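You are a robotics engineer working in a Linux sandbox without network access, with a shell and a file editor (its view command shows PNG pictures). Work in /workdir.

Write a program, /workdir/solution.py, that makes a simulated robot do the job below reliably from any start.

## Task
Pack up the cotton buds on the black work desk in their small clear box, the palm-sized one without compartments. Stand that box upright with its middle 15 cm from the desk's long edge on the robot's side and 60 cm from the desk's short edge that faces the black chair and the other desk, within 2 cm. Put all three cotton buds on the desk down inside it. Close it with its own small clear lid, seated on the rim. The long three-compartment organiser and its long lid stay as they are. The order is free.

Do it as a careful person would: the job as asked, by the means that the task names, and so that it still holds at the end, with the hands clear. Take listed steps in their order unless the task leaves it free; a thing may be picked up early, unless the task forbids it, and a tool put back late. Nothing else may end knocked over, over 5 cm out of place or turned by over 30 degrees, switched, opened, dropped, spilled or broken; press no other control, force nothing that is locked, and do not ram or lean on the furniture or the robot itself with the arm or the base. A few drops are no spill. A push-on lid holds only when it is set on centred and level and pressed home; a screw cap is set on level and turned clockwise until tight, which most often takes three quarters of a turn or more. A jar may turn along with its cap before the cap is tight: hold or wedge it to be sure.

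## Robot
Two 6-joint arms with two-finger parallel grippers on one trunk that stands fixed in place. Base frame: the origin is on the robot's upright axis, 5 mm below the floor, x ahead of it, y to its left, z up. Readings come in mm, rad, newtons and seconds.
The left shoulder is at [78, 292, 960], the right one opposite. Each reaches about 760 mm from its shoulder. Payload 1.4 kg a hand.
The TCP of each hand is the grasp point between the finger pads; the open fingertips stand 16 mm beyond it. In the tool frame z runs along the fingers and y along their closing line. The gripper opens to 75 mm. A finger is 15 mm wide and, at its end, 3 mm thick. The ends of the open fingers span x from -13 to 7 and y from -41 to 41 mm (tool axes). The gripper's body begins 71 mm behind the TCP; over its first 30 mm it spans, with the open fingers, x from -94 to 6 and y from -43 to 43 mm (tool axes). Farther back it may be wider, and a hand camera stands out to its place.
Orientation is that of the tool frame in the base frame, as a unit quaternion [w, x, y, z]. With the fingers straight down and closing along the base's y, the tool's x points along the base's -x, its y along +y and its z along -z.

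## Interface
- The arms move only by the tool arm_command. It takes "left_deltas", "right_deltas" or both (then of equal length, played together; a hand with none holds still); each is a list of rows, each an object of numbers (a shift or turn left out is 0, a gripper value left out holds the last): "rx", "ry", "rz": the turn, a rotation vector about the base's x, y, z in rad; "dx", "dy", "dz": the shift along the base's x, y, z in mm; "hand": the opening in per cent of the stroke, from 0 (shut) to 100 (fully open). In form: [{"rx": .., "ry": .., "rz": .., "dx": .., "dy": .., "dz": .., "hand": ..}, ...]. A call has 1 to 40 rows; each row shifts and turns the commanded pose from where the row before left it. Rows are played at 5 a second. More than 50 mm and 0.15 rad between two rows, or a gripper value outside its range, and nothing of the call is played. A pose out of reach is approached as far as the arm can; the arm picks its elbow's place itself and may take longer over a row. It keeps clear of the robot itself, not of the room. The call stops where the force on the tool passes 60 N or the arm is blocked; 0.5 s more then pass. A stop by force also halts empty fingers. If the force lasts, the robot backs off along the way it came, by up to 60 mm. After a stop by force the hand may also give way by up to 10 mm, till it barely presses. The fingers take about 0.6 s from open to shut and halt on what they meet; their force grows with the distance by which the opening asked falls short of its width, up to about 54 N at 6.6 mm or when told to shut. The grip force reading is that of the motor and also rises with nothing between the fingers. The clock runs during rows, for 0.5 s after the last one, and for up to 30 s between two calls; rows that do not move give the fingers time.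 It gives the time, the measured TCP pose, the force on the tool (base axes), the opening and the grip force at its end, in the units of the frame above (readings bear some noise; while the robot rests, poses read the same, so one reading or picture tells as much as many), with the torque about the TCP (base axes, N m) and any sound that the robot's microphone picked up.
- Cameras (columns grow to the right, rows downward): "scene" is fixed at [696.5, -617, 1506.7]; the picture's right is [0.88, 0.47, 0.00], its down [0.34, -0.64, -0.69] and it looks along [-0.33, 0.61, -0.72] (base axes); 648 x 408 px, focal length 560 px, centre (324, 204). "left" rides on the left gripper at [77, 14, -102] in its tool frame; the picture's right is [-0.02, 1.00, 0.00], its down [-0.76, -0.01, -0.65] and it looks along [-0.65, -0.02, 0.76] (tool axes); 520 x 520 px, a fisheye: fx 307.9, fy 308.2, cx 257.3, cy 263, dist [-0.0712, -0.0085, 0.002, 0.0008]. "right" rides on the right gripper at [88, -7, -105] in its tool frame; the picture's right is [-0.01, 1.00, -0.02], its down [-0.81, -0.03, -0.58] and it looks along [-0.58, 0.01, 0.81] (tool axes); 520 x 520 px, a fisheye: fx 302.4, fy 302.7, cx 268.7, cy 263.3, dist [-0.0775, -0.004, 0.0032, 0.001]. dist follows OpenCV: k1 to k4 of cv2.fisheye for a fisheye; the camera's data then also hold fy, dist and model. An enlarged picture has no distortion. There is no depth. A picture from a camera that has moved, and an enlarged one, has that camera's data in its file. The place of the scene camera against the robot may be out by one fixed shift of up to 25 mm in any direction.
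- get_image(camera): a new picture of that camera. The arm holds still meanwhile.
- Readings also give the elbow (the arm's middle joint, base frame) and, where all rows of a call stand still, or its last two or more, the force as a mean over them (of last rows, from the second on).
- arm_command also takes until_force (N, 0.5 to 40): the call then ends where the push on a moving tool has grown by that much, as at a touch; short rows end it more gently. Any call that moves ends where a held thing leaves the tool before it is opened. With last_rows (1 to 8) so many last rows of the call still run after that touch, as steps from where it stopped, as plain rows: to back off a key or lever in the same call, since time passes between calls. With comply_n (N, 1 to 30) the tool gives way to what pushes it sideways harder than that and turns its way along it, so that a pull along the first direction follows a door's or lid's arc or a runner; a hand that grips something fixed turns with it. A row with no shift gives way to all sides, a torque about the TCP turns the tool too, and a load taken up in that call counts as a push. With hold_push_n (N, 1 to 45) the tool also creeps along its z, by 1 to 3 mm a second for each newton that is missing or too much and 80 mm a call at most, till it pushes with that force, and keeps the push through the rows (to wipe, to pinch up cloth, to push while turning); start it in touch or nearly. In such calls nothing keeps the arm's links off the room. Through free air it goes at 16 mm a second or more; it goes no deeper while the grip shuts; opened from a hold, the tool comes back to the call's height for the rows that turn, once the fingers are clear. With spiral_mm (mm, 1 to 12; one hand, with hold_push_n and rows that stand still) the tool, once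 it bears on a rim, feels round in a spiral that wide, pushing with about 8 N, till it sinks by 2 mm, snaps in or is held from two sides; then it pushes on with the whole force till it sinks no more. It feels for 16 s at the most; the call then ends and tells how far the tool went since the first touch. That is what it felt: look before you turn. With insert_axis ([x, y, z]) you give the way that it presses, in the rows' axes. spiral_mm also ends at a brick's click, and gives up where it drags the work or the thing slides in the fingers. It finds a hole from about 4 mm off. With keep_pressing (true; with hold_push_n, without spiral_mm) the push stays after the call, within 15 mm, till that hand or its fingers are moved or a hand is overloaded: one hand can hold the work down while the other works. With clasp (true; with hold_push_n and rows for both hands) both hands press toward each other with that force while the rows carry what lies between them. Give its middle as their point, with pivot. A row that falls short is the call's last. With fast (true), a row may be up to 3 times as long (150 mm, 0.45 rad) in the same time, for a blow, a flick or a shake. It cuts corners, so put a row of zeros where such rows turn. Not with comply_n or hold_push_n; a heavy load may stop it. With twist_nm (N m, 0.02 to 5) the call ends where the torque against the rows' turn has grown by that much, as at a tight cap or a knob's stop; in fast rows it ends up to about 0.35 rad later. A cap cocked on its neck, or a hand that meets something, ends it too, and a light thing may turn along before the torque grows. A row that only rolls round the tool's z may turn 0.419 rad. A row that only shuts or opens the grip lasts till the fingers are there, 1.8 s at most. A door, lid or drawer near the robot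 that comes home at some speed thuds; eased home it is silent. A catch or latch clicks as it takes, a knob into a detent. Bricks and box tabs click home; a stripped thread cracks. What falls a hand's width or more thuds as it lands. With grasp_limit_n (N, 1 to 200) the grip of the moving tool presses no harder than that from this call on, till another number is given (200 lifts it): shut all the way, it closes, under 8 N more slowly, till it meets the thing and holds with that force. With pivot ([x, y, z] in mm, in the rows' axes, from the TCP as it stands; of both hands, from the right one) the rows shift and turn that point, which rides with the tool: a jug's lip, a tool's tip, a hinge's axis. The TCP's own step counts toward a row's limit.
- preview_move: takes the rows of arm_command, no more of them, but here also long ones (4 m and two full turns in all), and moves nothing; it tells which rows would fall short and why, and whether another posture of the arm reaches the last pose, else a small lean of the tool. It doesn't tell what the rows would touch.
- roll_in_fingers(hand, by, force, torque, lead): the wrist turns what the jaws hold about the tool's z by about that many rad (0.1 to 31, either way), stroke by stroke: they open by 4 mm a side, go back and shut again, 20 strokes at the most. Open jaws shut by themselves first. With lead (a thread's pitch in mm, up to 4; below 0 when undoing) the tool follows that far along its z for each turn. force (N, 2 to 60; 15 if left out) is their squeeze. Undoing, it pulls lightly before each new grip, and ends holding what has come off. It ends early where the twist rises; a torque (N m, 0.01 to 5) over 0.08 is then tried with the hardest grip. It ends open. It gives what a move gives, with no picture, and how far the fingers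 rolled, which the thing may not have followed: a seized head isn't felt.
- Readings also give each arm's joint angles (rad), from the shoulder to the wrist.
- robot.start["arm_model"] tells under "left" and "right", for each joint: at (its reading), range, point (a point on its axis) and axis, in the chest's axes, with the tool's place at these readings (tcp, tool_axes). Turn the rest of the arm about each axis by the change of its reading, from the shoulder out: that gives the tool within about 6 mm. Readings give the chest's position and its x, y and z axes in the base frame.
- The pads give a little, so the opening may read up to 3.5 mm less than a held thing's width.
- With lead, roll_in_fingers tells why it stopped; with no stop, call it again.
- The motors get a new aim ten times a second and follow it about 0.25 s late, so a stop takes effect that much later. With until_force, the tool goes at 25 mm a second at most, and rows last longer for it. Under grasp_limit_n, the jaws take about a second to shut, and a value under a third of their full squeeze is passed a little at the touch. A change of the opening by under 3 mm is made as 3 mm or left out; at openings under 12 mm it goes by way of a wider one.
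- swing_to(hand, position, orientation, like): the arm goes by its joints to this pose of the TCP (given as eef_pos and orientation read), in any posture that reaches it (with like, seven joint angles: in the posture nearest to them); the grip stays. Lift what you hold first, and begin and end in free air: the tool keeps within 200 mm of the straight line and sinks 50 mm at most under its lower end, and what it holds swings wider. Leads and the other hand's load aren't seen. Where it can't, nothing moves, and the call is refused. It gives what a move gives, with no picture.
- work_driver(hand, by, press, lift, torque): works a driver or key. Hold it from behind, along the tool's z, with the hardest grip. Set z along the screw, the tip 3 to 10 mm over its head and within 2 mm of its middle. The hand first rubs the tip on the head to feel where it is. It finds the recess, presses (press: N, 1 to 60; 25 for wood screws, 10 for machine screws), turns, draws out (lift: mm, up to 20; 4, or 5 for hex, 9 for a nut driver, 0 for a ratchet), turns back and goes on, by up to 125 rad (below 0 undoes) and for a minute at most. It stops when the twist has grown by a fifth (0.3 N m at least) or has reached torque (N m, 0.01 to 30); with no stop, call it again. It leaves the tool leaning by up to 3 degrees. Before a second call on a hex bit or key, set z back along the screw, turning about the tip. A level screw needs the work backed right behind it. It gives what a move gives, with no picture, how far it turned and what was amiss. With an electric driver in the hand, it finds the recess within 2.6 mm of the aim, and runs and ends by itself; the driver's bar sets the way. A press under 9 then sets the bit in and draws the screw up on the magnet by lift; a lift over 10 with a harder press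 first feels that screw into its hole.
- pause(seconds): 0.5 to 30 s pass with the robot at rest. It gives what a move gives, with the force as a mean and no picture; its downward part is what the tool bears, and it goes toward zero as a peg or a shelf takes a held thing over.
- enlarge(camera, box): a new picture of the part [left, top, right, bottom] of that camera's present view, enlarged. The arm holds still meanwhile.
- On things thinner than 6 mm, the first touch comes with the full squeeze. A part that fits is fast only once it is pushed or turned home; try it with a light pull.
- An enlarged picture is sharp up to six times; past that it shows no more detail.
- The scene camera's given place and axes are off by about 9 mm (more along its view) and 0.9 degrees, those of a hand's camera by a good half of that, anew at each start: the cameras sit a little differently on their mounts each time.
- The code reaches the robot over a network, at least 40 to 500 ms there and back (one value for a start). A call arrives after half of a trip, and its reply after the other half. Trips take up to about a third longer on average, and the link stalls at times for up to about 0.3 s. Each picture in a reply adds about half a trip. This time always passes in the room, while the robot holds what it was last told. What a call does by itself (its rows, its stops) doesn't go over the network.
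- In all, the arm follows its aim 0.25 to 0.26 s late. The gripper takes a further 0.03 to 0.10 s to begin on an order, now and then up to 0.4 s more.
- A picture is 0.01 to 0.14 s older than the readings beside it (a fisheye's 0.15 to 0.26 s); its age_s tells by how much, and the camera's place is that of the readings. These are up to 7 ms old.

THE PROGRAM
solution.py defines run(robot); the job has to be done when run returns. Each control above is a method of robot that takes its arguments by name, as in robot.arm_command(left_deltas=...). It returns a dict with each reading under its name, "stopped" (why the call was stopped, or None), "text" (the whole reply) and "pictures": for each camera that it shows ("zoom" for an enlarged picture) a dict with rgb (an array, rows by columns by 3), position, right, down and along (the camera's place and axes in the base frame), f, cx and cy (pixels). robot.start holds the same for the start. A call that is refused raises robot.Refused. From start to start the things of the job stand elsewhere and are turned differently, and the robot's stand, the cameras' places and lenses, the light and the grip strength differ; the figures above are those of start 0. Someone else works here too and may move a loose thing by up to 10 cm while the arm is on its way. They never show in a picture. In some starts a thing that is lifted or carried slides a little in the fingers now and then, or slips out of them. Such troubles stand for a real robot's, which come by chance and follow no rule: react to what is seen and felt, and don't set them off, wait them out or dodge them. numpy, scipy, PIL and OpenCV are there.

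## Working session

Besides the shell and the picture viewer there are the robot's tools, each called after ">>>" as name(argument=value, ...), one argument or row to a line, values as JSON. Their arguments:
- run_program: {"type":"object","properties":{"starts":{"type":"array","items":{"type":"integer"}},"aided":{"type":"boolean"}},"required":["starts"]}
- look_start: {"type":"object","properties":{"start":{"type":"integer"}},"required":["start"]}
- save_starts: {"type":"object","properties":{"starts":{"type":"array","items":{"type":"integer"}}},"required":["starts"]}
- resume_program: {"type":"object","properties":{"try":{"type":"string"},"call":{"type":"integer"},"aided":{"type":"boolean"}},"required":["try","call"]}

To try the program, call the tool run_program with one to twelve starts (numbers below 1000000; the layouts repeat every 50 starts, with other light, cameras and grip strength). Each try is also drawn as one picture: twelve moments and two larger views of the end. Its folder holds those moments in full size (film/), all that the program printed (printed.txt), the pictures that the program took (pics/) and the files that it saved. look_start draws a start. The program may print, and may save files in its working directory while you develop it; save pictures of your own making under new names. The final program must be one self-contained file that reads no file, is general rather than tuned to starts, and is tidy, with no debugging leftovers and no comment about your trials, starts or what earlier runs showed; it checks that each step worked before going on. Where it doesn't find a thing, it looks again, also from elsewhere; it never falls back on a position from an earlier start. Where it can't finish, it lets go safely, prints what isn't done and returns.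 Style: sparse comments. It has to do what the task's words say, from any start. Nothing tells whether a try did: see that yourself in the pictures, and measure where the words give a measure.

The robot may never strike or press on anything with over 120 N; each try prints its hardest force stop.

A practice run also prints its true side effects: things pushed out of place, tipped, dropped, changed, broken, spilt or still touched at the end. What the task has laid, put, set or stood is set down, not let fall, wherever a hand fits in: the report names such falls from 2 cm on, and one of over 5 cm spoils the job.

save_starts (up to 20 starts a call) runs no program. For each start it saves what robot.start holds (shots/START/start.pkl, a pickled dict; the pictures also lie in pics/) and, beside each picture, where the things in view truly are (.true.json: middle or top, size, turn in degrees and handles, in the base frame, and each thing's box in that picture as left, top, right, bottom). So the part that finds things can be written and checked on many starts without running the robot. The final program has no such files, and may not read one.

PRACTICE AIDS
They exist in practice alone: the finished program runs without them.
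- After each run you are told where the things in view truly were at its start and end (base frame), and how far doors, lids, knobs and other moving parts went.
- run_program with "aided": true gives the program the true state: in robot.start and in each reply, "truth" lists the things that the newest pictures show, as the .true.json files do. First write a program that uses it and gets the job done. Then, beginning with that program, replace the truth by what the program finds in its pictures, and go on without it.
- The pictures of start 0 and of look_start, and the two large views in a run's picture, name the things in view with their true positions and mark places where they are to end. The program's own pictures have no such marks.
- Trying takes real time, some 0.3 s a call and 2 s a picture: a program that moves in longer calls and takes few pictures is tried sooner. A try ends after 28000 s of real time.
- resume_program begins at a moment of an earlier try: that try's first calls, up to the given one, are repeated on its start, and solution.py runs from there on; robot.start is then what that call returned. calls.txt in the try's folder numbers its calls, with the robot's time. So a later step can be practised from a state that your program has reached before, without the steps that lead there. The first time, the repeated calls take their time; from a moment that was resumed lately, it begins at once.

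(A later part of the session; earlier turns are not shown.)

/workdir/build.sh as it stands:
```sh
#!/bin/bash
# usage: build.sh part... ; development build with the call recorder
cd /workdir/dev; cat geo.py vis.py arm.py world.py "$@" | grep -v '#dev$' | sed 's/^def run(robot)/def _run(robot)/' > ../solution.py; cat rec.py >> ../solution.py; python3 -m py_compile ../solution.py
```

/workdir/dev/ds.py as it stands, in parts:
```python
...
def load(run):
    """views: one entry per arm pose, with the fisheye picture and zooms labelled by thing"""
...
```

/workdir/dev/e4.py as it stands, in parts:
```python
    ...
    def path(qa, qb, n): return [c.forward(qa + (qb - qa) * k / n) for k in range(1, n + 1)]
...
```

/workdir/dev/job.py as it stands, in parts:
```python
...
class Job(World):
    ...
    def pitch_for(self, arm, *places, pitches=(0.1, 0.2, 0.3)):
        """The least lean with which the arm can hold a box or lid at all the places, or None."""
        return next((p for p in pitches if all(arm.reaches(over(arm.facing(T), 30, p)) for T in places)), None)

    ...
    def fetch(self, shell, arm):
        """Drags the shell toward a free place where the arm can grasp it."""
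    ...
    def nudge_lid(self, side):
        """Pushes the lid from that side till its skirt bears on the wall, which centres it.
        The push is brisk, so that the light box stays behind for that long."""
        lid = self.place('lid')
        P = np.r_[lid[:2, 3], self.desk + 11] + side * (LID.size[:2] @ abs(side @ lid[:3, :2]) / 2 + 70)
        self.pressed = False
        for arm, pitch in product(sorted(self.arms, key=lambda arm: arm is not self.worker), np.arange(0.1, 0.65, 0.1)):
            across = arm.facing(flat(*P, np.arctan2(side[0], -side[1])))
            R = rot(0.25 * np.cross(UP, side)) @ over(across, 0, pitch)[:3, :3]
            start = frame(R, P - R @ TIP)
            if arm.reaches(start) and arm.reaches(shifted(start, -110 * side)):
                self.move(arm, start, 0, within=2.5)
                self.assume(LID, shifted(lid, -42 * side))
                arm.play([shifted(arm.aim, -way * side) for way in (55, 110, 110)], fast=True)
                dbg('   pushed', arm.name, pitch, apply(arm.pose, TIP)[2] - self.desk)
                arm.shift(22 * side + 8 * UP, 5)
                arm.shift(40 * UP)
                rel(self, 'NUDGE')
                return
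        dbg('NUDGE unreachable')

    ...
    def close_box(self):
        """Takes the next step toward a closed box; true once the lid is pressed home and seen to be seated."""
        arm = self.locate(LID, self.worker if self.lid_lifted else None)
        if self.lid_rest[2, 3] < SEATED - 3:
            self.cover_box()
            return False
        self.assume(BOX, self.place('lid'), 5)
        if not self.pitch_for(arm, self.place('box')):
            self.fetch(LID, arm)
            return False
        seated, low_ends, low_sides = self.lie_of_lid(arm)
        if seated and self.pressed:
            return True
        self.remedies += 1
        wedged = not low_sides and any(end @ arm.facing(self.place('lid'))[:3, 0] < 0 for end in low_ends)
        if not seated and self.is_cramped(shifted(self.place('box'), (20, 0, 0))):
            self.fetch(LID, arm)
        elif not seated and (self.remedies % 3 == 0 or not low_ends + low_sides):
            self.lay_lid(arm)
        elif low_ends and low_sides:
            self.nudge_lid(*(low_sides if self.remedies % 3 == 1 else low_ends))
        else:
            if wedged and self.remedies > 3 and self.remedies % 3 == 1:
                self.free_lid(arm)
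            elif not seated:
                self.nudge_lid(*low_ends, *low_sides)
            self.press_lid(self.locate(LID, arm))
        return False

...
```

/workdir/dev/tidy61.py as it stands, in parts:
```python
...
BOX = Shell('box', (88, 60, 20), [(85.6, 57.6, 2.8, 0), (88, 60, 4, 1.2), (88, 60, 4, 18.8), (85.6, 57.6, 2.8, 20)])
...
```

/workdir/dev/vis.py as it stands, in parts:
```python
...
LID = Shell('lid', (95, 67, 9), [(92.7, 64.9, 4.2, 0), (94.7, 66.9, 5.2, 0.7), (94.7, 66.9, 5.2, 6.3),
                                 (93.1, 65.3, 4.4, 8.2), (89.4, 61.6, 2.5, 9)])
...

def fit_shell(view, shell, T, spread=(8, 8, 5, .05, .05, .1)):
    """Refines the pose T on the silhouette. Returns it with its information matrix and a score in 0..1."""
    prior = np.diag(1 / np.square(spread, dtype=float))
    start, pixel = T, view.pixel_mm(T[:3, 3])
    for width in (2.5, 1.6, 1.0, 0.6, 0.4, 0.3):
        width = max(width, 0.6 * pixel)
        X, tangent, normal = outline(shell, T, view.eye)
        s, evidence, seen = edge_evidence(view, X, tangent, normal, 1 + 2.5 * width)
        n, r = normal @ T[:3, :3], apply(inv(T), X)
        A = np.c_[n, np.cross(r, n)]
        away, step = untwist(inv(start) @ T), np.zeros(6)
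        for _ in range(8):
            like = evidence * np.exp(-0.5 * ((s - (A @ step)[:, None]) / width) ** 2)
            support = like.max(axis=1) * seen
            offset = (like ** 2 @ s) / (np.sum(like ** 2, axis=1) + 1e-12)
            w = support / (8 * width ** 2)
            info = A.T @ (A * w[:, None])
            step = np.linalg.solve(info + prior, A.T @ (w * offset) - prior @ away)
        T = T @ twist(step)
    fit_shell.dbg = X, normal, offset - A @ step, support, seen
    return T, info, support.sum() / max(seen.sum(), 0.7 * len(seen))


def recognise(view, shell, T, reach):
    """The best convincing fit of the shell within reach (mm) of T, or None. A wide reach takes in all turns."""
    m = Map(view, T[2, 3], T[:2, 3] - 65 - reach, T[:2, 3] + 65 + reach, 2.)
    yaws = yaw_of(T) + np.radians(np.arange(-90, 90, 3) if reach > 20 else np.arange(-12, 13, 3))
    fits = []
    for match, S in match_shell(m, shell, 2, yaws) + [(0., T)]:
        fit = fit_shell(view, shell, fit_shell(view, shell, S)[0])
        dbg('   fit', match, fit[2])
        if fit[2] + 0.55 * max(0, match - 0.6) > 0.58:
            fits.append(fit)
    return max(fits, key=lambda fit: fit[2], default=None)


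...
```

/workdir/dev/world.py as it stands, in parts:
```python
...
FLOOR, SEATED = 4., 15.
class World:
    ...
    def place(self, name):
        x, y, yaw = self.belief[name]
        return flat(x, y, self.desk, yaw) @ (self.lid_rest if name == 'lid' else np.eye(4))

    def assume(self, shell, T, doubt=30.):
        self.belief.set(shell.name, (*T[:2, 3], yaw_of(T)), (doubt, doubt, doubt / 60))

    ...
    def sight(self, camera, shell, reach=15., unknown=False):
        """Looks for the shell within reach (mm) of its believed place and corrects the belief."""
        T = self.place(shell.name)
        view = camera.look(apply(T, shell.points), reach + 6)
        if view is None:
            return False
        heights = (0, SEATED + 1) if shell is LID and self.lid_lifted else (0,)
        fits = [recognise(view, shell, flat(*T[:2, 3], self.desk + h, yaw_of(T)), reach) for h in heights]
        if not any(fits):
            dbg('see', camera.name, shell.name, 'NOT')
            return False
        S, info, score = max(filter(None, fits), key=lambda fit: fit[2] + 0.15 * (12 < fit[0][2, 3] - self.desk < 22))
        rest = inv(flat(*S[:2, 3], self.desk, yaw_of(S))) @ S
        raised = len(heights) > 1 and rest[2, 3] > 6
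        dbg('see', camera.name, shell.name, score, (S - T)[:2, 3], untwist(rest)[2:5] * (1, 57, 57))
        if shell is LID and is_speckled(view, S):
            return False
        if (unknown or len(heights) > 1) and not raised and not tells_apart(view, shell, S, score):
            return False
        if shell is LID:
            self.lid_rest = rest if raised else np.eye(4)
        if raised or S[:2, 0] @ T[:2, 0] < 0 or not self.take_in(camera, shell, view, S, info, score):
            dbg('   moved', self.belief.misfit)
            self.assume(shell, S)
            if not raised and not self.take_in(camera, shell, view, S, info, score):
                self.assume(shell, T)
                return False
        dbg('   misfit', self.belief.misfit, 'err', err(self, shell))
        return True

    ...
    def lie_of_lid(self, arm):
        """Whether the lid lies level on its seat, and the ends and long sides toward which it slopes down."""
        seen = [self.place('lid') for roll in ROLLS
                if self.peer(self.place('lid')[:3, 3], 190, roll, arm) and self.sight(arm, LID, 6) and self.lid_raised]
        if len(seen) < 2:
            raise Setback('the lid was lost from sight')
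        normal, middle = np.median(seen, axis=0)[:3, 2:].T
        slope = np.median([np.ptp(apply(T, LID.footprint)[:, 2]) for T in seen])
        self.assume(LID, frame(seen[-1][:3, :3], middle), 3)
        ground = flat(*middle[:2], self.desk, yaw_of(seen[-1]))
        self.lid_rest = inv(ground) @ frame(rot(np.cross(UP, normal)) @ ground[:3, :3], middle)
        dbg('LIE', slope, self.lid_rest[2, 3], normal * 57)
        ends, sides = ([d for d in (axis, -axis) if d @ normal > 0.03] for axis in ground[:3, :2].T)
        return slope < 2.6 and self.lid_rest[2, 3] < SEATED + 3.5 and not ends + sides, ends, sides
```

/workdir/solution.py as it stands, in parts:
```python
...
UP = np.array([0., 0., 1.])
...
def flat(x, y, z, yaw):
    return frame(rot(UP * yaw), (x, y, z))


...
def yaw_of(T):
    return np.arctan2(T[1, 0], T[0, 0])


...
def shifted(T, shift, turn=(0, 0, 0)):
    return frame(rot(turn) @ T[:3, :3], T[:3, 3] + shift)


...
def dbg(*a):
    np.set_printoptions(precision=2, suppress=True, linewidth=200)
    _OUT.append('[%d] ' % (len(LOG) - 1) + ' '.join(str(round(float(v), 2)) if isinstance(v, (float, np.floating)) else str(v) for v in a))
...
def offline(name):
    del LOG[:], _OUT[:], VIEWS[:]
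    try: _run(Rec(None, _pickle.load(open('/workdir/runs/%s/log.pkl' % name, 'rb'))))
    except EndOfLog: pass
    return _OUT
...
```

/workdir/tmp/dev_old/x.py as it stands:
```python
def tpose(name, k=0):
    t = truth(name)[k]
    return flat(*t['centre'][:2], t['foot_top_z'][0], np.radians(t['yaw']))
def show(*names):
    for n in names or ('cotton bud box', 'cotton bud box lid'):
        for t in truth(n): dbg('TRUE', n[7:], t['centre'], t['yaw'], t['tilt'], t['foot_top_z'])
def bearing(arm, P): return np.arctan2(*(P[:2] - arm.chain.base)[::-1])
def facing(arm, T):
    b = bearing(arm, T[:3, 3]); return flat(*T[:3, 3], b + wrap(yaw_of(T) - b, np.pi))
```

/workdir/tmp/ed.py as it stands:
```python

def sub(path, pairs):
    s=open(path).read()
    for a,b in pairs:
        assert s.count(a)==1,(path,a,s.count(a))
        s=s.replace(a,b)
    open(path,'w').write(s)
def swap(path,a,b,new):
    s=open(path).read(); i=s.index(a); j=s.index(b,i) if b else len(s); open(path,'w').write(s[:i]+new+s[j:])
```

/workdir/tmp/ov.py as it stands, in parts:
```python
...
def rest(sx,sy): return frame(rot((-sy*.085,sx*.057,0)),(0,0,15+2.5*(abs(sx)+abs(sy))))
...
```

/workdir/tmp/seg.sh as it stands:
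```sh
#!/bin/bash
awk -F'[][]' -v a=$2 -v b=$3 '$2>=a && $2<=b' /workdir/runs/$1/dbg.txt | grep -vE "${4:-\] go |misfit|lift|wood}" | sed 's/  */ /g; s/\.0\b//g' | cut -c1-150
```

```bash
cd /workdir; python3 - <<'EOF'
import sys; sys.path.insert(0,'tmp')
from ed import sub
sub('dev/vis.py',[
("def fit_shell(view, shell, T, spread=(8, 8, 5, .05, .05, .1)):","def fit_shell(view, shell, T, spread):"),
("def recognise(view, shell, T, reach):","def recognise(view, shell, T, reach, slant=0.05):"),
("    fits = []\n    for match, S in","    fits, spread = [], (8, 8, 5, slant, slant, .1)\n    for match, S in"),
("fit = fit_shell(view, shell, fit_shell(view, shell, S)[0])","fit = fit_shell(view, shell, fit_shell(view, shell, S, spread)[0], spread)"),
])
sub('dev/world.py',[
("""        heights = (0, SEATED + 1) if shell is LID and self.lid_lifted else (0,)
        fits = [recognise(view, shell, flat(*T[:2, 3], self.desk + h, yaw_of(T)), reach) for h in heights]
""","""        on_desk = flat(*T[:2, 3], self.desk, yaw_of(T))
        fits = [recognise(view, shell, on_desk, reach)]
        if loose := shell is LID and self.lid_lifted:
            fits.append(recognise(view, shell, shifted(on_desk, (SEATED + 1) * UP), reach, 0.2))
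"""),
("raised = len(heights) > 1 and rest[2, 3] > 6","raised = loose and rest[2, 3] > 6"),
("if (unknown or len(heights) > 1) and not raised","if (unknown or loose) and not raised"),
("        if len(seen) < 2:\n","        if not seen:\n"),
("        return slope < 2.6 and self.lid_rest[2, 3] < SEATED + 3.5 and not ends + sides, ends, sides","        seated = len(seen) > 1 and slope < 2.6 and self.lid_rest[2, 3] < SEATED + 3.5 and not ends + sides\n        return seated, ends, sides"),
])
EOF
./build.sh x.py job.py; cat > tmp/cmp.py <<'EOF'
import sys,re; sys.path.insert(0,'/workdir')
import solution as S
pat=sys.argv[1]
for name in sys.argv[2:]:
    old=[l.rstrip() for l in open(f'/workdir/runs/{name}/dbg.txt') if re.search(pat,l)]
    new=[l for l in S.offline(name) if re.search(pat+'|DIFFERS',l)]
    print('==',name,len(old),len(new))
    for a,b in zip(old,new):
        if a!=b: print(re.sub(r' +',' ',a)[:75].ljust(76),re.sub(r' +',' ',b)[:75])
EOF
(python3 tmp/cmp.py 'LIE' 062_start119 062_start120 062_start122 062_start124 062_start125 > tmp/c1.txt &  python3 tmp/cmp.py 'LIE' 062_start126 062_start127 062_start128 062_start129 062_start152 > tmp/c2.txt; wait); cat tmp/c1.txt tmp/c2.txt | grep -v VERDICT
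```

```text
== 062_start119 3 3
[191] LIE 11.81 19.64 [-3.92 -4.51 56.69]                                    [191] LIE 12.09 19.62 [-3.97 -4.69 56.67]
[204] LIE 6.65 16.88 [-3.46 0.2 56.89]                                       [204] LIE 6.93 16.86 [-3.5 0.17 56.89]
[224] LIE 0.53 15.12 [-0.22 0. 57. ]                                         [224] LIE 0.54 15.12 [-0.22 0. 57. ]
== 062_start120 2 2
[200] LIE 6.09 17.33 [-3.29 0.51 56.9 ]                                      [200] LIE 6.12 17.33 [-3.3 0.52 56.9 ]
[220] LIE 0.46 14.81 [ 0.07 0.17 57. ]                                       [220] LIE 0.47 14.81 [ 0.08 0.17 57. ]
== 062_start122 2 2
[182] LIE 6.02 17.06 [-3.43 0.34 56.9 ]                                      [182] LIE 6.04 17.08 [-3.46 0.31 56.89]
[202] LIE 1.04 13.88 [-0.26 -0.02 57. ]                                      [202] LIE 1.05 13.88 [-0.26 -0.02 57. ]
== 062_start124 2 2
[190] LIE 6.16 17.48 [-3.12 0.17 56.91]                                      [190] LIE 6.26 17.46 [-3.17 0.17 56.9 ]
== 062_start125 2 2
[255] LIE 5.91 17.77 [-3.39 -0.4 56.9 ]                                      [255] LIE 5.95 17.77 [-3.42 -0.38 56.9 ]
== 062_start126 2 2
[200] LIE 6.27 17.19 [-3.68 -0.23 56.88]                                     [200] LIE 6.31 17.18 [-3.71 -0.22 56.88]
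== 062_start127 2 2
[255] LIE 6.54 16.64 [-3.61 -0.6 56.88]                                      [255] LIE 6.57 16.62 [-3.64 -0.59 56.88]
[276] LIE 0.94 14.45 [-0.39 -0.2 57. ]                                       [276] LIE 0.95 14.45 [-0.4 -0.22 57. ]
== 062_start128 2 2
[220] LIE 5.95 17.25 [-3.13 0.43 56.91]                                      [220] LIE 5.99 17.25 [-3.14 0.42 56.91]
[240] LIE 0.91 15.0 [ 0.17 0.3 57. ]                                         [240] LIE 0.92 15.0 [ 0.17 0.31 57. ]
== 062_start129 3 3
[188] LIE 1.52 19.67 [-0.13 0.26 56.99]                                      [188] LIE 2.41 20.32 [ 0.34 -1.62 56.94]
[214] LIE 6.04 17.39 [-3.32 0.09 56.9 ]                                      [214] LIE 6.06 17.38 [-3.34 0.08 56.9 ]
[235] LIE 0.59 15.64 [-0.11 -0.32 57. ]                                      [235] LIE 0.61 15.65 [-0.11 -0.33 57. ]
== 062_start152 2 2
[244] LIE 6.63 17.48 [-3.2 0.67 56.88]                                       [244] LIE 6.69 17.47 [-3.23 0.65 56.88]
```

```bash
cd /workdir; echo "062_start150 179" > resume.txt; sed -n 175,183p runs/062_start150/calls.txt | cut -c1-120
```

```text
175 419.4 s arm_command
176 424.0 s arm_command
177 425.6 s arm_command
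178 427.4 s arm_command
179 429.4 s arm_command
180 434.2 s arm_command
181 434.3 s enlarge
182 440.8 s arm_command
183 440.8 s enlarge
```

>>> resume_program(
  try="062_start150",
  call=179,
  aided=true,
)

```text
start 150: the program ran to its end; ended at 786 s after 119 calls; force stops 0; side effects: none; picture: runs/063_start150/film.png
truly, at the start (base frame, mm): cotton bud box middle [475.0, -127.0, 765.0], turned 4.0 degrees; work desk top [731.0, 139.0, 755.0], turned -87.0 degrees; cotton bud middle [407.0, 264.0, 757.0], turned -177.0 degrees; cotton bud middle [415.0, -27.0, 757.0], turned -77.0 degrees; cotton bud middle [514.0, 349.0, 757.0], turned 104.0 degrees; cotton bud box lid middle [588.0, -124.0, 760.0], turned -56.0 degrees; practice tile middle [598.0, 454.0, 760.0], turned 40.0 degrees
truly, at the end (base frame, mm): cotton bud box middle [527.0, 118.0, 765.0], turned 13.0 degrees; work desk top [731.0, 139.0, 755.0], turned -87.0 degrees; cotton bud middle [528.0, 95.0, 761.0], turned -170.0 degrees; cotton bud middle [520.0, 134.0, 761.0], turned -168.0 degrees; cotton bud middle [526.0, 108.0, 761.0], turned -168.0 degrees; cotton bud box lid middle [528.0, 117.0, 775.0], turned 13.0 degrees; practice tile middle [598.0, 454.0, 760.0], turned 40.0 degrees; sixty second key middle [669.0, 591.0, 845.0], slid to -0.0 (shut 0.0, open 2.0)
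truly, parts that move: sixty second key slides from 0 (shut) to 2 (open) mm: -0 at the start, -0 to -0 on the way, -0 at the end; thirty second key slides from 0 (shut) to 2 (open) mm: -0 at the start, -0 to -0 on the way, -0 at the end
VERDICT goal [ 5. -0.] buds 3 lid [ 1. -1. 10.] 0 setbacks 1 sets 1 presses 1
```

```bash
cd /workdir; bash tmp/seg.sh 063_start150 189 270 '\] go |misfit|lift|wood|fit |moved|tip|rival|rim|miss' | cut -c1-130 | head -60
```

```text
[189] cand right lid 0.72 [ 502.5 -210. ] 168
[191] see right lid 0.8 [-8.93 4.18] [ 12.59 -13.17 -7.16]
[193] see right lid 0.79 [0.17 0.1 ] [ 13.13 -13.23 -7.44]
[195] see right lid 0.71 [0.04 0.19] [ 13.02 -13.23 -7.52]
[197] see right lid 0.79 [-1.47 -0.68] [ 13.94 -12.05 -6.22]
[199] see right lid 0.75 [1.12 0.09] [ 13.36 -12.92 -8.04]
[199] LIE 27.84 13.36 [ 4.53 -14.18 54.98]
[201] pushed right 0.1 8.29
[204] REL NUDGE box [457, -145] 12 lid [ 36. -15. 12.] -1 tilt 9 [ 9. 35.] belief [ 9. -5.]
[206] see right lid 0.69 [-6.77 2.44] [16.06 -7.5 -4.55]
[208] see right lid 0.74 [0.13 0.49] [16.57 -7.55 -4.57]
[210] see right lid 0.7 [-1.96 -0.84] [16.67 -6.62 -3.35]
[212] see right lid 0.73 [1.44 0.14] [16.73 -7.22 -5.33]
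[212] LIE 16.45 16.67 [ 5.85 -6.13 56.32]
[212] NUDGE unreachable
[214] see right lid 0.73 [0.63 0.38] [16.75 -7.6 -4.57]
[216] see right lid 0.73 [0.25 0.26] [16.73 -7.61 -4.37]
[218] see right lid 0.71 [-2.1 -0.71] [16.54 -6.29 -2.99]
[220] see right lid 0.73 [1.17 0.07] [16.82 -7.28 -5.31]
[220] LIE 16.19 16.73 [ 5.68 -6.19 56.33]
[224] TAKE lid right 0.1 66.7 [ 2.61 -0.57 16.67] [-2.1 -0.1 2. ]
[227] see right box 0.82 [-35.04 13.77] [ 0.21 -0.55 -0.45]
[228] HELD 0.68 [ 0.1 -0.35 0.15 -0.13 1.1 -0.37]
[232] ON [-3.13 -3.75 19.9 -0.02 -0.17 -0.12] [-2.8 0.3 1.9]
[235] REL FREE box [458, -147] 11 lid [-2. -4. 14.] 0 tilt 6 [14. 35.] belief [ 2. -2.]
[237] pushed right 0.1 3.69
[240] REL NUDGE box [451, -111] 13 lid [-3. 0. 12.] 0 tilt 3 [15. 29.] belief [ 2. -1.]
[242] see right lid 0.87 [-0.53 -1.14] [17.45 -0.46 -3.12]
[244] see right lid 0.81 [0.07 0.17] [17.68 -0.38 -3.07]
[246] see right lid 0.79 [-0.91 -1.4 ] [18.23 -0.71 -3.56]
[248] see right lid 0.85 [0.98 0.64] [17.02 0.43 -3.52]
[248] LIE 6.36 17.68 [-3.35 -0.26 56.89]
[250] pushed right 0.1 6.56
[253] REL NUDGE box [488, -103] 12 lid [ 0. 0. 11.] 0 tilt 1 [16. 26.] belief [ 3. -2.]
[255] see right lid 0.79 [-0.82 -0.29] [16.46 -0.52 -1.04]
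[258] PRESS [ 0.73 0.38 42.34] [3. 1.9 4.1]
[260] REL PRESSED box [488, -103] 12 lid [ 1. 0. 10.] 0 tilt 0 [15. 24.] belief [ 1. -2.]
[262] see right lid 0.78 [ 0.48 -0.22] [15.24 -0.55 -0.4 ]
[264] see right lid 0.78 [ 0.06 -0.15] [15.11 -0.49 -0.01]
[266] see right lid 0.83 [-0.95 -0.65] [15.81 -0.47 -0.17]
[268] see right lid 0.85 [1.8 0.1] [15.17 0.47 -0.03]
[268] LIE 0.6 15.17 [-0.1 0.43 57. ]
[270] see right lid 0.79 [0.07 0.68] [15.33 -0.58 -0.3 ]
[270] GOAL [ -36.45 -221.14 15.33] [ 5.59 -2.42]
[270] DRAG left 0.4 1.4 [ 490.95 -105.54] [527.4 115.6]
```

```bash
cd /workdir; python3 - <<'EOF'
import sys; sys.path.insert(0,'tmp')
from ed import sub
sub('dev/job.py',[
("""                self.assume(LID, shifted(lid, -42 * side))
""","""                self.assume(LID, shifted(lid, -42 * side))
                self.assume(BOX, shifted(self.place('box'), -30 * side))
"""),
("""        self.assume(BOX, self.place('lid'), 5)
        if not self.pitch_for(arm, self.place('box')):
            self.fetch(LID, arm)
            return False
""","""        askew = self.lid_rest[2, 2] < 0.99
        if not askew:
            self.assume(BOX, self.place('lid'), 5)
        if not self.pitch_for(arm, self.place('box')):
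            self.fetch(LID, arm)
            return False
"""),
("elif not seated and (self.remedies % 3 == 0 or not low_ends + low_sides):","elif not seated and (askew or self.remedies % 3 == 0 or not low_ends + low_sides):"),
])
EOF
sed -n '/def close_box/,/def place_box/p' dev/job.py
```

```text
    def close_box(self):
        """Takes the next step toward a closed box; true once the lid is pressed home and seen to be seated."""
        arm = self.locate(LID, self.worker if self.lid_lifted else None)
        if self.lid_rest[2, 3] < SEATED - 3:
            self.cover_box()
            return False
        askew = self.lid_rest[2, 2] < 0.99
        if not askew:
            self.assume(BOX, self.place('lid'), 5)
        if not self.pitch_for(arm, self.place('box')):
            self.fetch(LID, arm)
            return False
        seated, low_ends, low_sides = self.lie_of_lid(arm)
        if seated and self.pressed:
            return True
        self.remedies += 1
        wedged = not low_sides and any(end @ arm.facing(self.place('lid'))[:3, 0] < 0 for end in low_ends)
        if not seated and self.is_cramped(shifted(self.place('box'), (20, 0, 0))):
            self.fetch(LID, arm)
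        elif not seated and (askew or self.remedies % 3 == 0 or not low_ends + low_sides):
            self.lay_lid(arm)
        elif low_ends and low_sides:
            self.nudge_lid(*(low_sides if self.remedies % 3 == 1 else low_ends))
        else:
            if wedged and self.remedies > 3 and self.remedies % 3 == 1:
                self.free_lid(arm)
            elif not seated:
                self.nudge_lid(*low_ends, *low_sides)
            self.press_lid(self.locate(LID, arm))
        return False

    def place_box(self):
```

```bash
cd /workdir; ./build.sh x.py job.py
```

```text
(no output)
```

>>> resume_program(
  try="062_start150",
  call=179,
  aided=true,
)

```text
start 150: the program ran to its end; ended at 907 s after 174 calls; force stops 0; side effects: none; picture: runs/064_start150/film.png
truly, at the start (base frame, mm): cotton bud box middle [475.0, -127.0, 765.0], turned 4.0 degrees; work desk top [731.0, 139.0, 755.0], turned -87.0 degrees; cotton bud middle [407.0, 264.0, 757.0], turned -177.0 degrees; cotton bud middle [415.0, -27.0, 757.0], turned -77.0 degrees; cotton bud middle [514.0, 349.0, 757.0], turned 104.0 degrees; cotton bud box lid middle [588.0, -124.0, 760.0], turned -56.0 degrees; practice tile middle [598.0, 454.0, 760.0], turned 40.0 degrees
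truly, at the end (base frame, mm): cotton bud box middle [528.0, 121.0, 765.0], turned -71.0 degrees; work desk top [731.0, 139.0, 755.0], turned -87.0 degrees; cotton bud middle [513.0, 111.0, 761.0], turned 111.0 degrees; cotton bud middle [550.0, 124.0, 761.0], turned 110.0 degrees; cotton bud middle [525.0, 115.0, 761.0], turned 111.0 degrees; cotton bud box lid middle [528.0, 121.0, 775.0], turned -70.0 degrees; practice tile middle [598.0, 454.0, 760.0], turned 40.0 degrees; sixty second key middle [669.0, 591.0, 845.0], slid to -0.0 (shut 0.0, open 2.0)
truly, parts that move: sixty second key slides from 0 (shut) to 2 (open) mm: -0 at the start, -0 to -0 on the way, -0 at the end
VERDICT goal [6. 3.] buds 3 lid [ 0.  0. 10.] 0 setbacks 2 sets 1 presses 3
```

```bash
cd /workdir; bash tmp/seg.sh 064_start150 189 250 '\] go |misfit|lift|wood|fit |moved|tip|rival|rim|miss' | cut -c1-130 | head -40;  bash tmp/seg.sh 062_start158 30 260 '\] go |misfit|lift|wood|fit |moved [0-9]|tip|rival|rim|miss|see |stick|end |bud (scene|left|right) ' | cut -c1-110 | head -90
```

```text
[189] cand right lid 0.72 [ 502.5 -210. ] 168
[191] see right lid 0.81 [-8.64 3.79] [ 12.77 -13.53 -7.89]
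[193] see right lid 0.77 [-0.29 0.64] [ 13.01 -13.28 -7.54]
[195] see right lid 0.7 [ 0.12 -0.16] [ 12.95 -13.11 -7.55]
[197] see right lid 0.78 [-1.41 -0.44] [ 13.89 -12.22 -6.24]
[199] see right lid 0.73 [0.76 0.24] [ 13.37 -12.84 -8.25]
[199] LIE 27.77 13.37 [ 4.59 -14.15 55. ]
[204] TAKE lid right 0.1 66.7 [ 1.76 -1.64 17.15] [-0.8 0.1 1.5]
[207] see right box 0.73 [-0.51 -1.79] [ 0.53 -0.24 0.4 ]
[208] HELD 0.58 [ 0.55 -1.46 0.69 0.19 0.82 0.3 ]
[211] ON [-2.73 -2.92 19.66 -0.03 0.01 0.01] [ 0.2 -0.6 1.6]
[214] REL FREE box [460, -168] 2 lid [-2. -3. 14.] 0 tilt 6 [14. 35.] belief [ 2. -1.]
[216] pushed right 0.1 9.57
[219] REL NUDGE box [458, -129] -2 lid [-3. 0. 12.] 1 tilt 3 [15. 30.] belief [ 4. -1.]
[221] see right lid 0.89 [-1.71 -0.65] [17.89 -0.49 -2.89]
[223] see right lid 0.84 [-0.04 -0.3 ] [18.08 -0.51 -2.94]
[225] see right lid 0.85 [-1.18 -1.04] [18.34 -1.33 -4.05]
[227] see right lid 0.8 [1.06 0.78] [17.39 -0.12 -3.84]
[227] LIE 6.54 18.08 [-3.83 0.62 56.87]
[229] pushed right 0.1 8.86
[232] REL NUDGE box [500, -133] -2 lid [-4. 1. 12.] 1 tilt 3 [15. 30.] belief [ 3. -1.]
[234] see right lid 0.87 [-0.41 -2.16] [17.83 -0.42 -3.1 ]
[237] PRESS [ 2.03 0.31 44.47] [1.6 0.4 5.8]
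[239] REL PRESSED box [500, -133] -2 lid [-4. 0. 12.] 1 tilt 3 [15. 29.] belief [ 3. -2.]
[241] see right lid 0.87 [ 0.2 -0.16] [17.62 -0.13 -3.06]
[243] see right lid 0.84 [-0.01 -0.02] [17.78 -0.06 -3.05]
[245] see right lid 0.87 [-1.19 -0.8 ] [18.18 -0.99 -3.95]
[247] see right lid 0.79 [1.2 0.31] [17.28 0.31 -3.5 ]
[247] LIE 6.2 17.78 [-3.51 0.16 56.89]
[249] pushed right 0.1 8.66
[31] edge 0 True 0.57 goal err [-2.02 2.43]
[34] cand scene lid 0.91 [ 427.5 -255. ] 0
[43] cand scene lid 0.87 [665. -30.] 75
[48] PACKED [] []
[48] TRUE bud [407, 234, 750] -3 0 [748, 752]
[48] TRUE bud [435, -169, 750] -131 0 [748, 752]
[48] TRUE bud [684, 153, 750] -81 0 [748, 752]
[48] TRUE bud box [441, -249, 758] 0 0 [748, 768]
[51] budcand 0.86 [ 429. -172.5]
[52] budcand 0.84 [414. 232.5]
[53] budcand 0.43 [661.5 414. ]
[54] budcand 0.38 [ 421.5 -288. ]
[55] budcand 0.36 [351. 6.]
[56] budcand 0.32 [661.5 66. ]
[59] budcand 0.29 [ 444. -279.]
[63] budcand 0.66 [ 442.5 -202.35]
[67] PICK right 0.15 [ 0. 0. -0.]
[71] down [ 0.34 0.01 -1.95] [-2. -0.1 7.1]
[73] width 1.2
[73] TRUE bud [407, 234, 750] -3 0 [748, 752]
[73] TRUE bud [433, -168, 773] -132 29 [769, 777]
[73] TRUE bud [684, 153, 750] -81 0 [748, 752]
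[79] in [ 0.57 0.94 -17.64] [-0.3 0.4 5.6]
[84] PACKED [np.True_] [array([ 0.25, 11.85, -0. ])]
[84] TRUE bud [407, 234, 750] -3 0 [748, 752]
[84] TRUE bud [441, -237, 754] 179 0 [752, 756]
[84] TRUE bud [684, 153, 750] -81 0 [748, 752]
[84] TRUE bud box [441, -249, 758] 0 0 [748, 768]
[93] SETBACK a bud was moved
[96] PACKED [np.True_] [array([ 0.55, 11.85, 0. ])]
[96] TRUE bud [407, 234, 750] -3 0 [748, 752]
[96] TRUE bud [441, -237, 754] 179 0 [752, 756]
[96] TRUE bud [684, 153, 750] -81 0 [748, 752]
[96] TRUE bud box [441, -249, 758] 0 0 [748, 768]
[100] budcand 0.27 [346.5 -1.5]
[101] budcand 0.26 [346.5 15. ]
[102] budcand 0.26 [ 393. -244.5]
[106] budcand 0.43 [ 420. -288.]
[107] budcand 0.42 [661.5 414. ]
[108] budcand 0.34 [661.5 61.5]
[109] budcand 0.33 [ 663. -109.5]
[110] budcand 0.32 [351. 4.5]
[113] budcand 0.27 [ 444. -279.]
[117] budcand 0.36 [355.5 151. ]
[120] budcand 0.41 [357. 439.81]
[121] budcand 0.37 [354. 226.81]
[122] budcand 0.3 [352.5 199.81]
[129] budcand 0.34 [682.5 403.79]
[130] budcand 0.3 [712.5 135.29]
[134] BRING right left [ 439.5 -248. ] [418.59 -3.61]
[139] TAKE box right 0.1 59.8 [ 1.82 -1.62 18.26] [-0.5 0.5 4.7]
[144] TRUE bud box [418, -7, 758] 0 0 [748, 768]
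[144] TRUE bud box lid [670, -28, 753] -104 0 [748, 757]
[149] PACKED [np.True_] [array([ 0.4 , 11.85, 0. ])]
[149] TRUE bud [407, 234, 750] -3 0 [748, 752]
[149] TRUE bud [418, 5, 754] 179 0 [752, 756]
[149] TRUE bud [684, 153, 750] -81 0 [748, 752]
[149] TRUE bud box [418, -7, 758] 0 0 [748, 768]
[160] PICK left 0.15 [0. 0. 0.]
[164] down [-1.9 -0.54 0.03] [-1.4 0.1 7.1]
[166] width 1.2
[166] TRUE bud [404, 234, 775] -3 28 [771, 780]
[166] TRUE bud [418, 5, 754] 179 0 [752, 756]
[166] TRUE bud [684, 153, 750] -81 0 [748, 752]
[172] in [ -0.42 -0.36 -16.83] [ 0.1 -0.5 5. ]
[177] PACKED [np.True_, np.True_] [array([ -1.25, -10.65, 0. ]), array([ 0.69, 11.85, 0. ])]
[177] TRUE bud [417, -18, 754] 0 0 [752, 756]
[177] TRUE bud [418, 5, 754] 179 0 [752, 756]
[177] TRUE bud [684, 153, 750] -81 0 [748, 752]
[177] TRUE bud box [418, -7, 758] 0 0 [748, 768]
[179] PICK left 0.55 [17.13 1.72 11.37]
[183] down [-1.51 -0.67 -0.59] [-10.9 3.3 7.4]
[185] width 0
[185] TRUE bud [417, -18, 754] 0 0 [752, 756]
[185] TRUE bud [418, 5, 754] 179 0 [752, 756]
[185] TRUE bud [674, 151, 750] -86 180 [748, 752]
[186] SETBACK the bud is not in the fingers
[194] PACKED [np.True_, np.True_] [array([ -1.06, -10.65, 0. ]), array([ 0.69, 11.85, 0. ])]
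[194] TRUE bud [417, -18, 754] 0 0 [752, 756]
[194] TRUE bud [418, 5, 754] 179 0 [752, 756]
[194] TRUE bud [673, 151, 750] -85 180 [748, 752]
[194] TRUE bud box [418, -7, 758] 0 0 [748, 768]
[196] budcand 0.54 [667.5 160.63]
[199] DRAG left 0.5 1.4 [682.08 154.68] [608.26 149.53]
[206] TRUE bud box [418, -7, 758] 0 0 [748, 768]
[206] TRUE bud box lid [670, -28, 753] -104 0 [748, 757]
[206] SETBACK a bud lay out of reach
[209] PACKED [np.True_, np.True_] [array([ -0.95, -10.95, 0. ]), array([ 0.7 , 11.85, 0. ])]
[209] TRUE bud [417, -18, 754] 0 0 [752, 756]
[209] TRUE bud [418, 5, 754] 179 0 [752, 756]
```

```bash
cd /workdir; ls shots | tr '\n' ' '; python3 - <<'EOF'
import glob,json,collections
c=collections.Counter()
for f in glob.glob('shots/*/pics/*scene.true.json'):
    d=json.load(open(f)); d=d if isinstance(d,list) else d.get('things',d)
    for t in d:
        if 'cotton' in t['name']: c[t['name'],t.get('tilt')]+=1
print(c)
EOF
for d in runs/0[3-6]*; do grep -m1 "TRUE bud box lid" $d/dbg.txt 2>/dev/null | awk '{print $(NF-2)}'; done | sort | uniq -c
```

```text
0 1 10 11 12 13 14 15 16 17 18 19 2 20 21 22 23 24 25 26 27 28 29 3 4 5 6 7 8 9 Counter({('cotton bud', 0): 90, ('cotton bud box', 0): 30, ('cotton bud box lid', 0): 30})
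    103 0
      1 1
```

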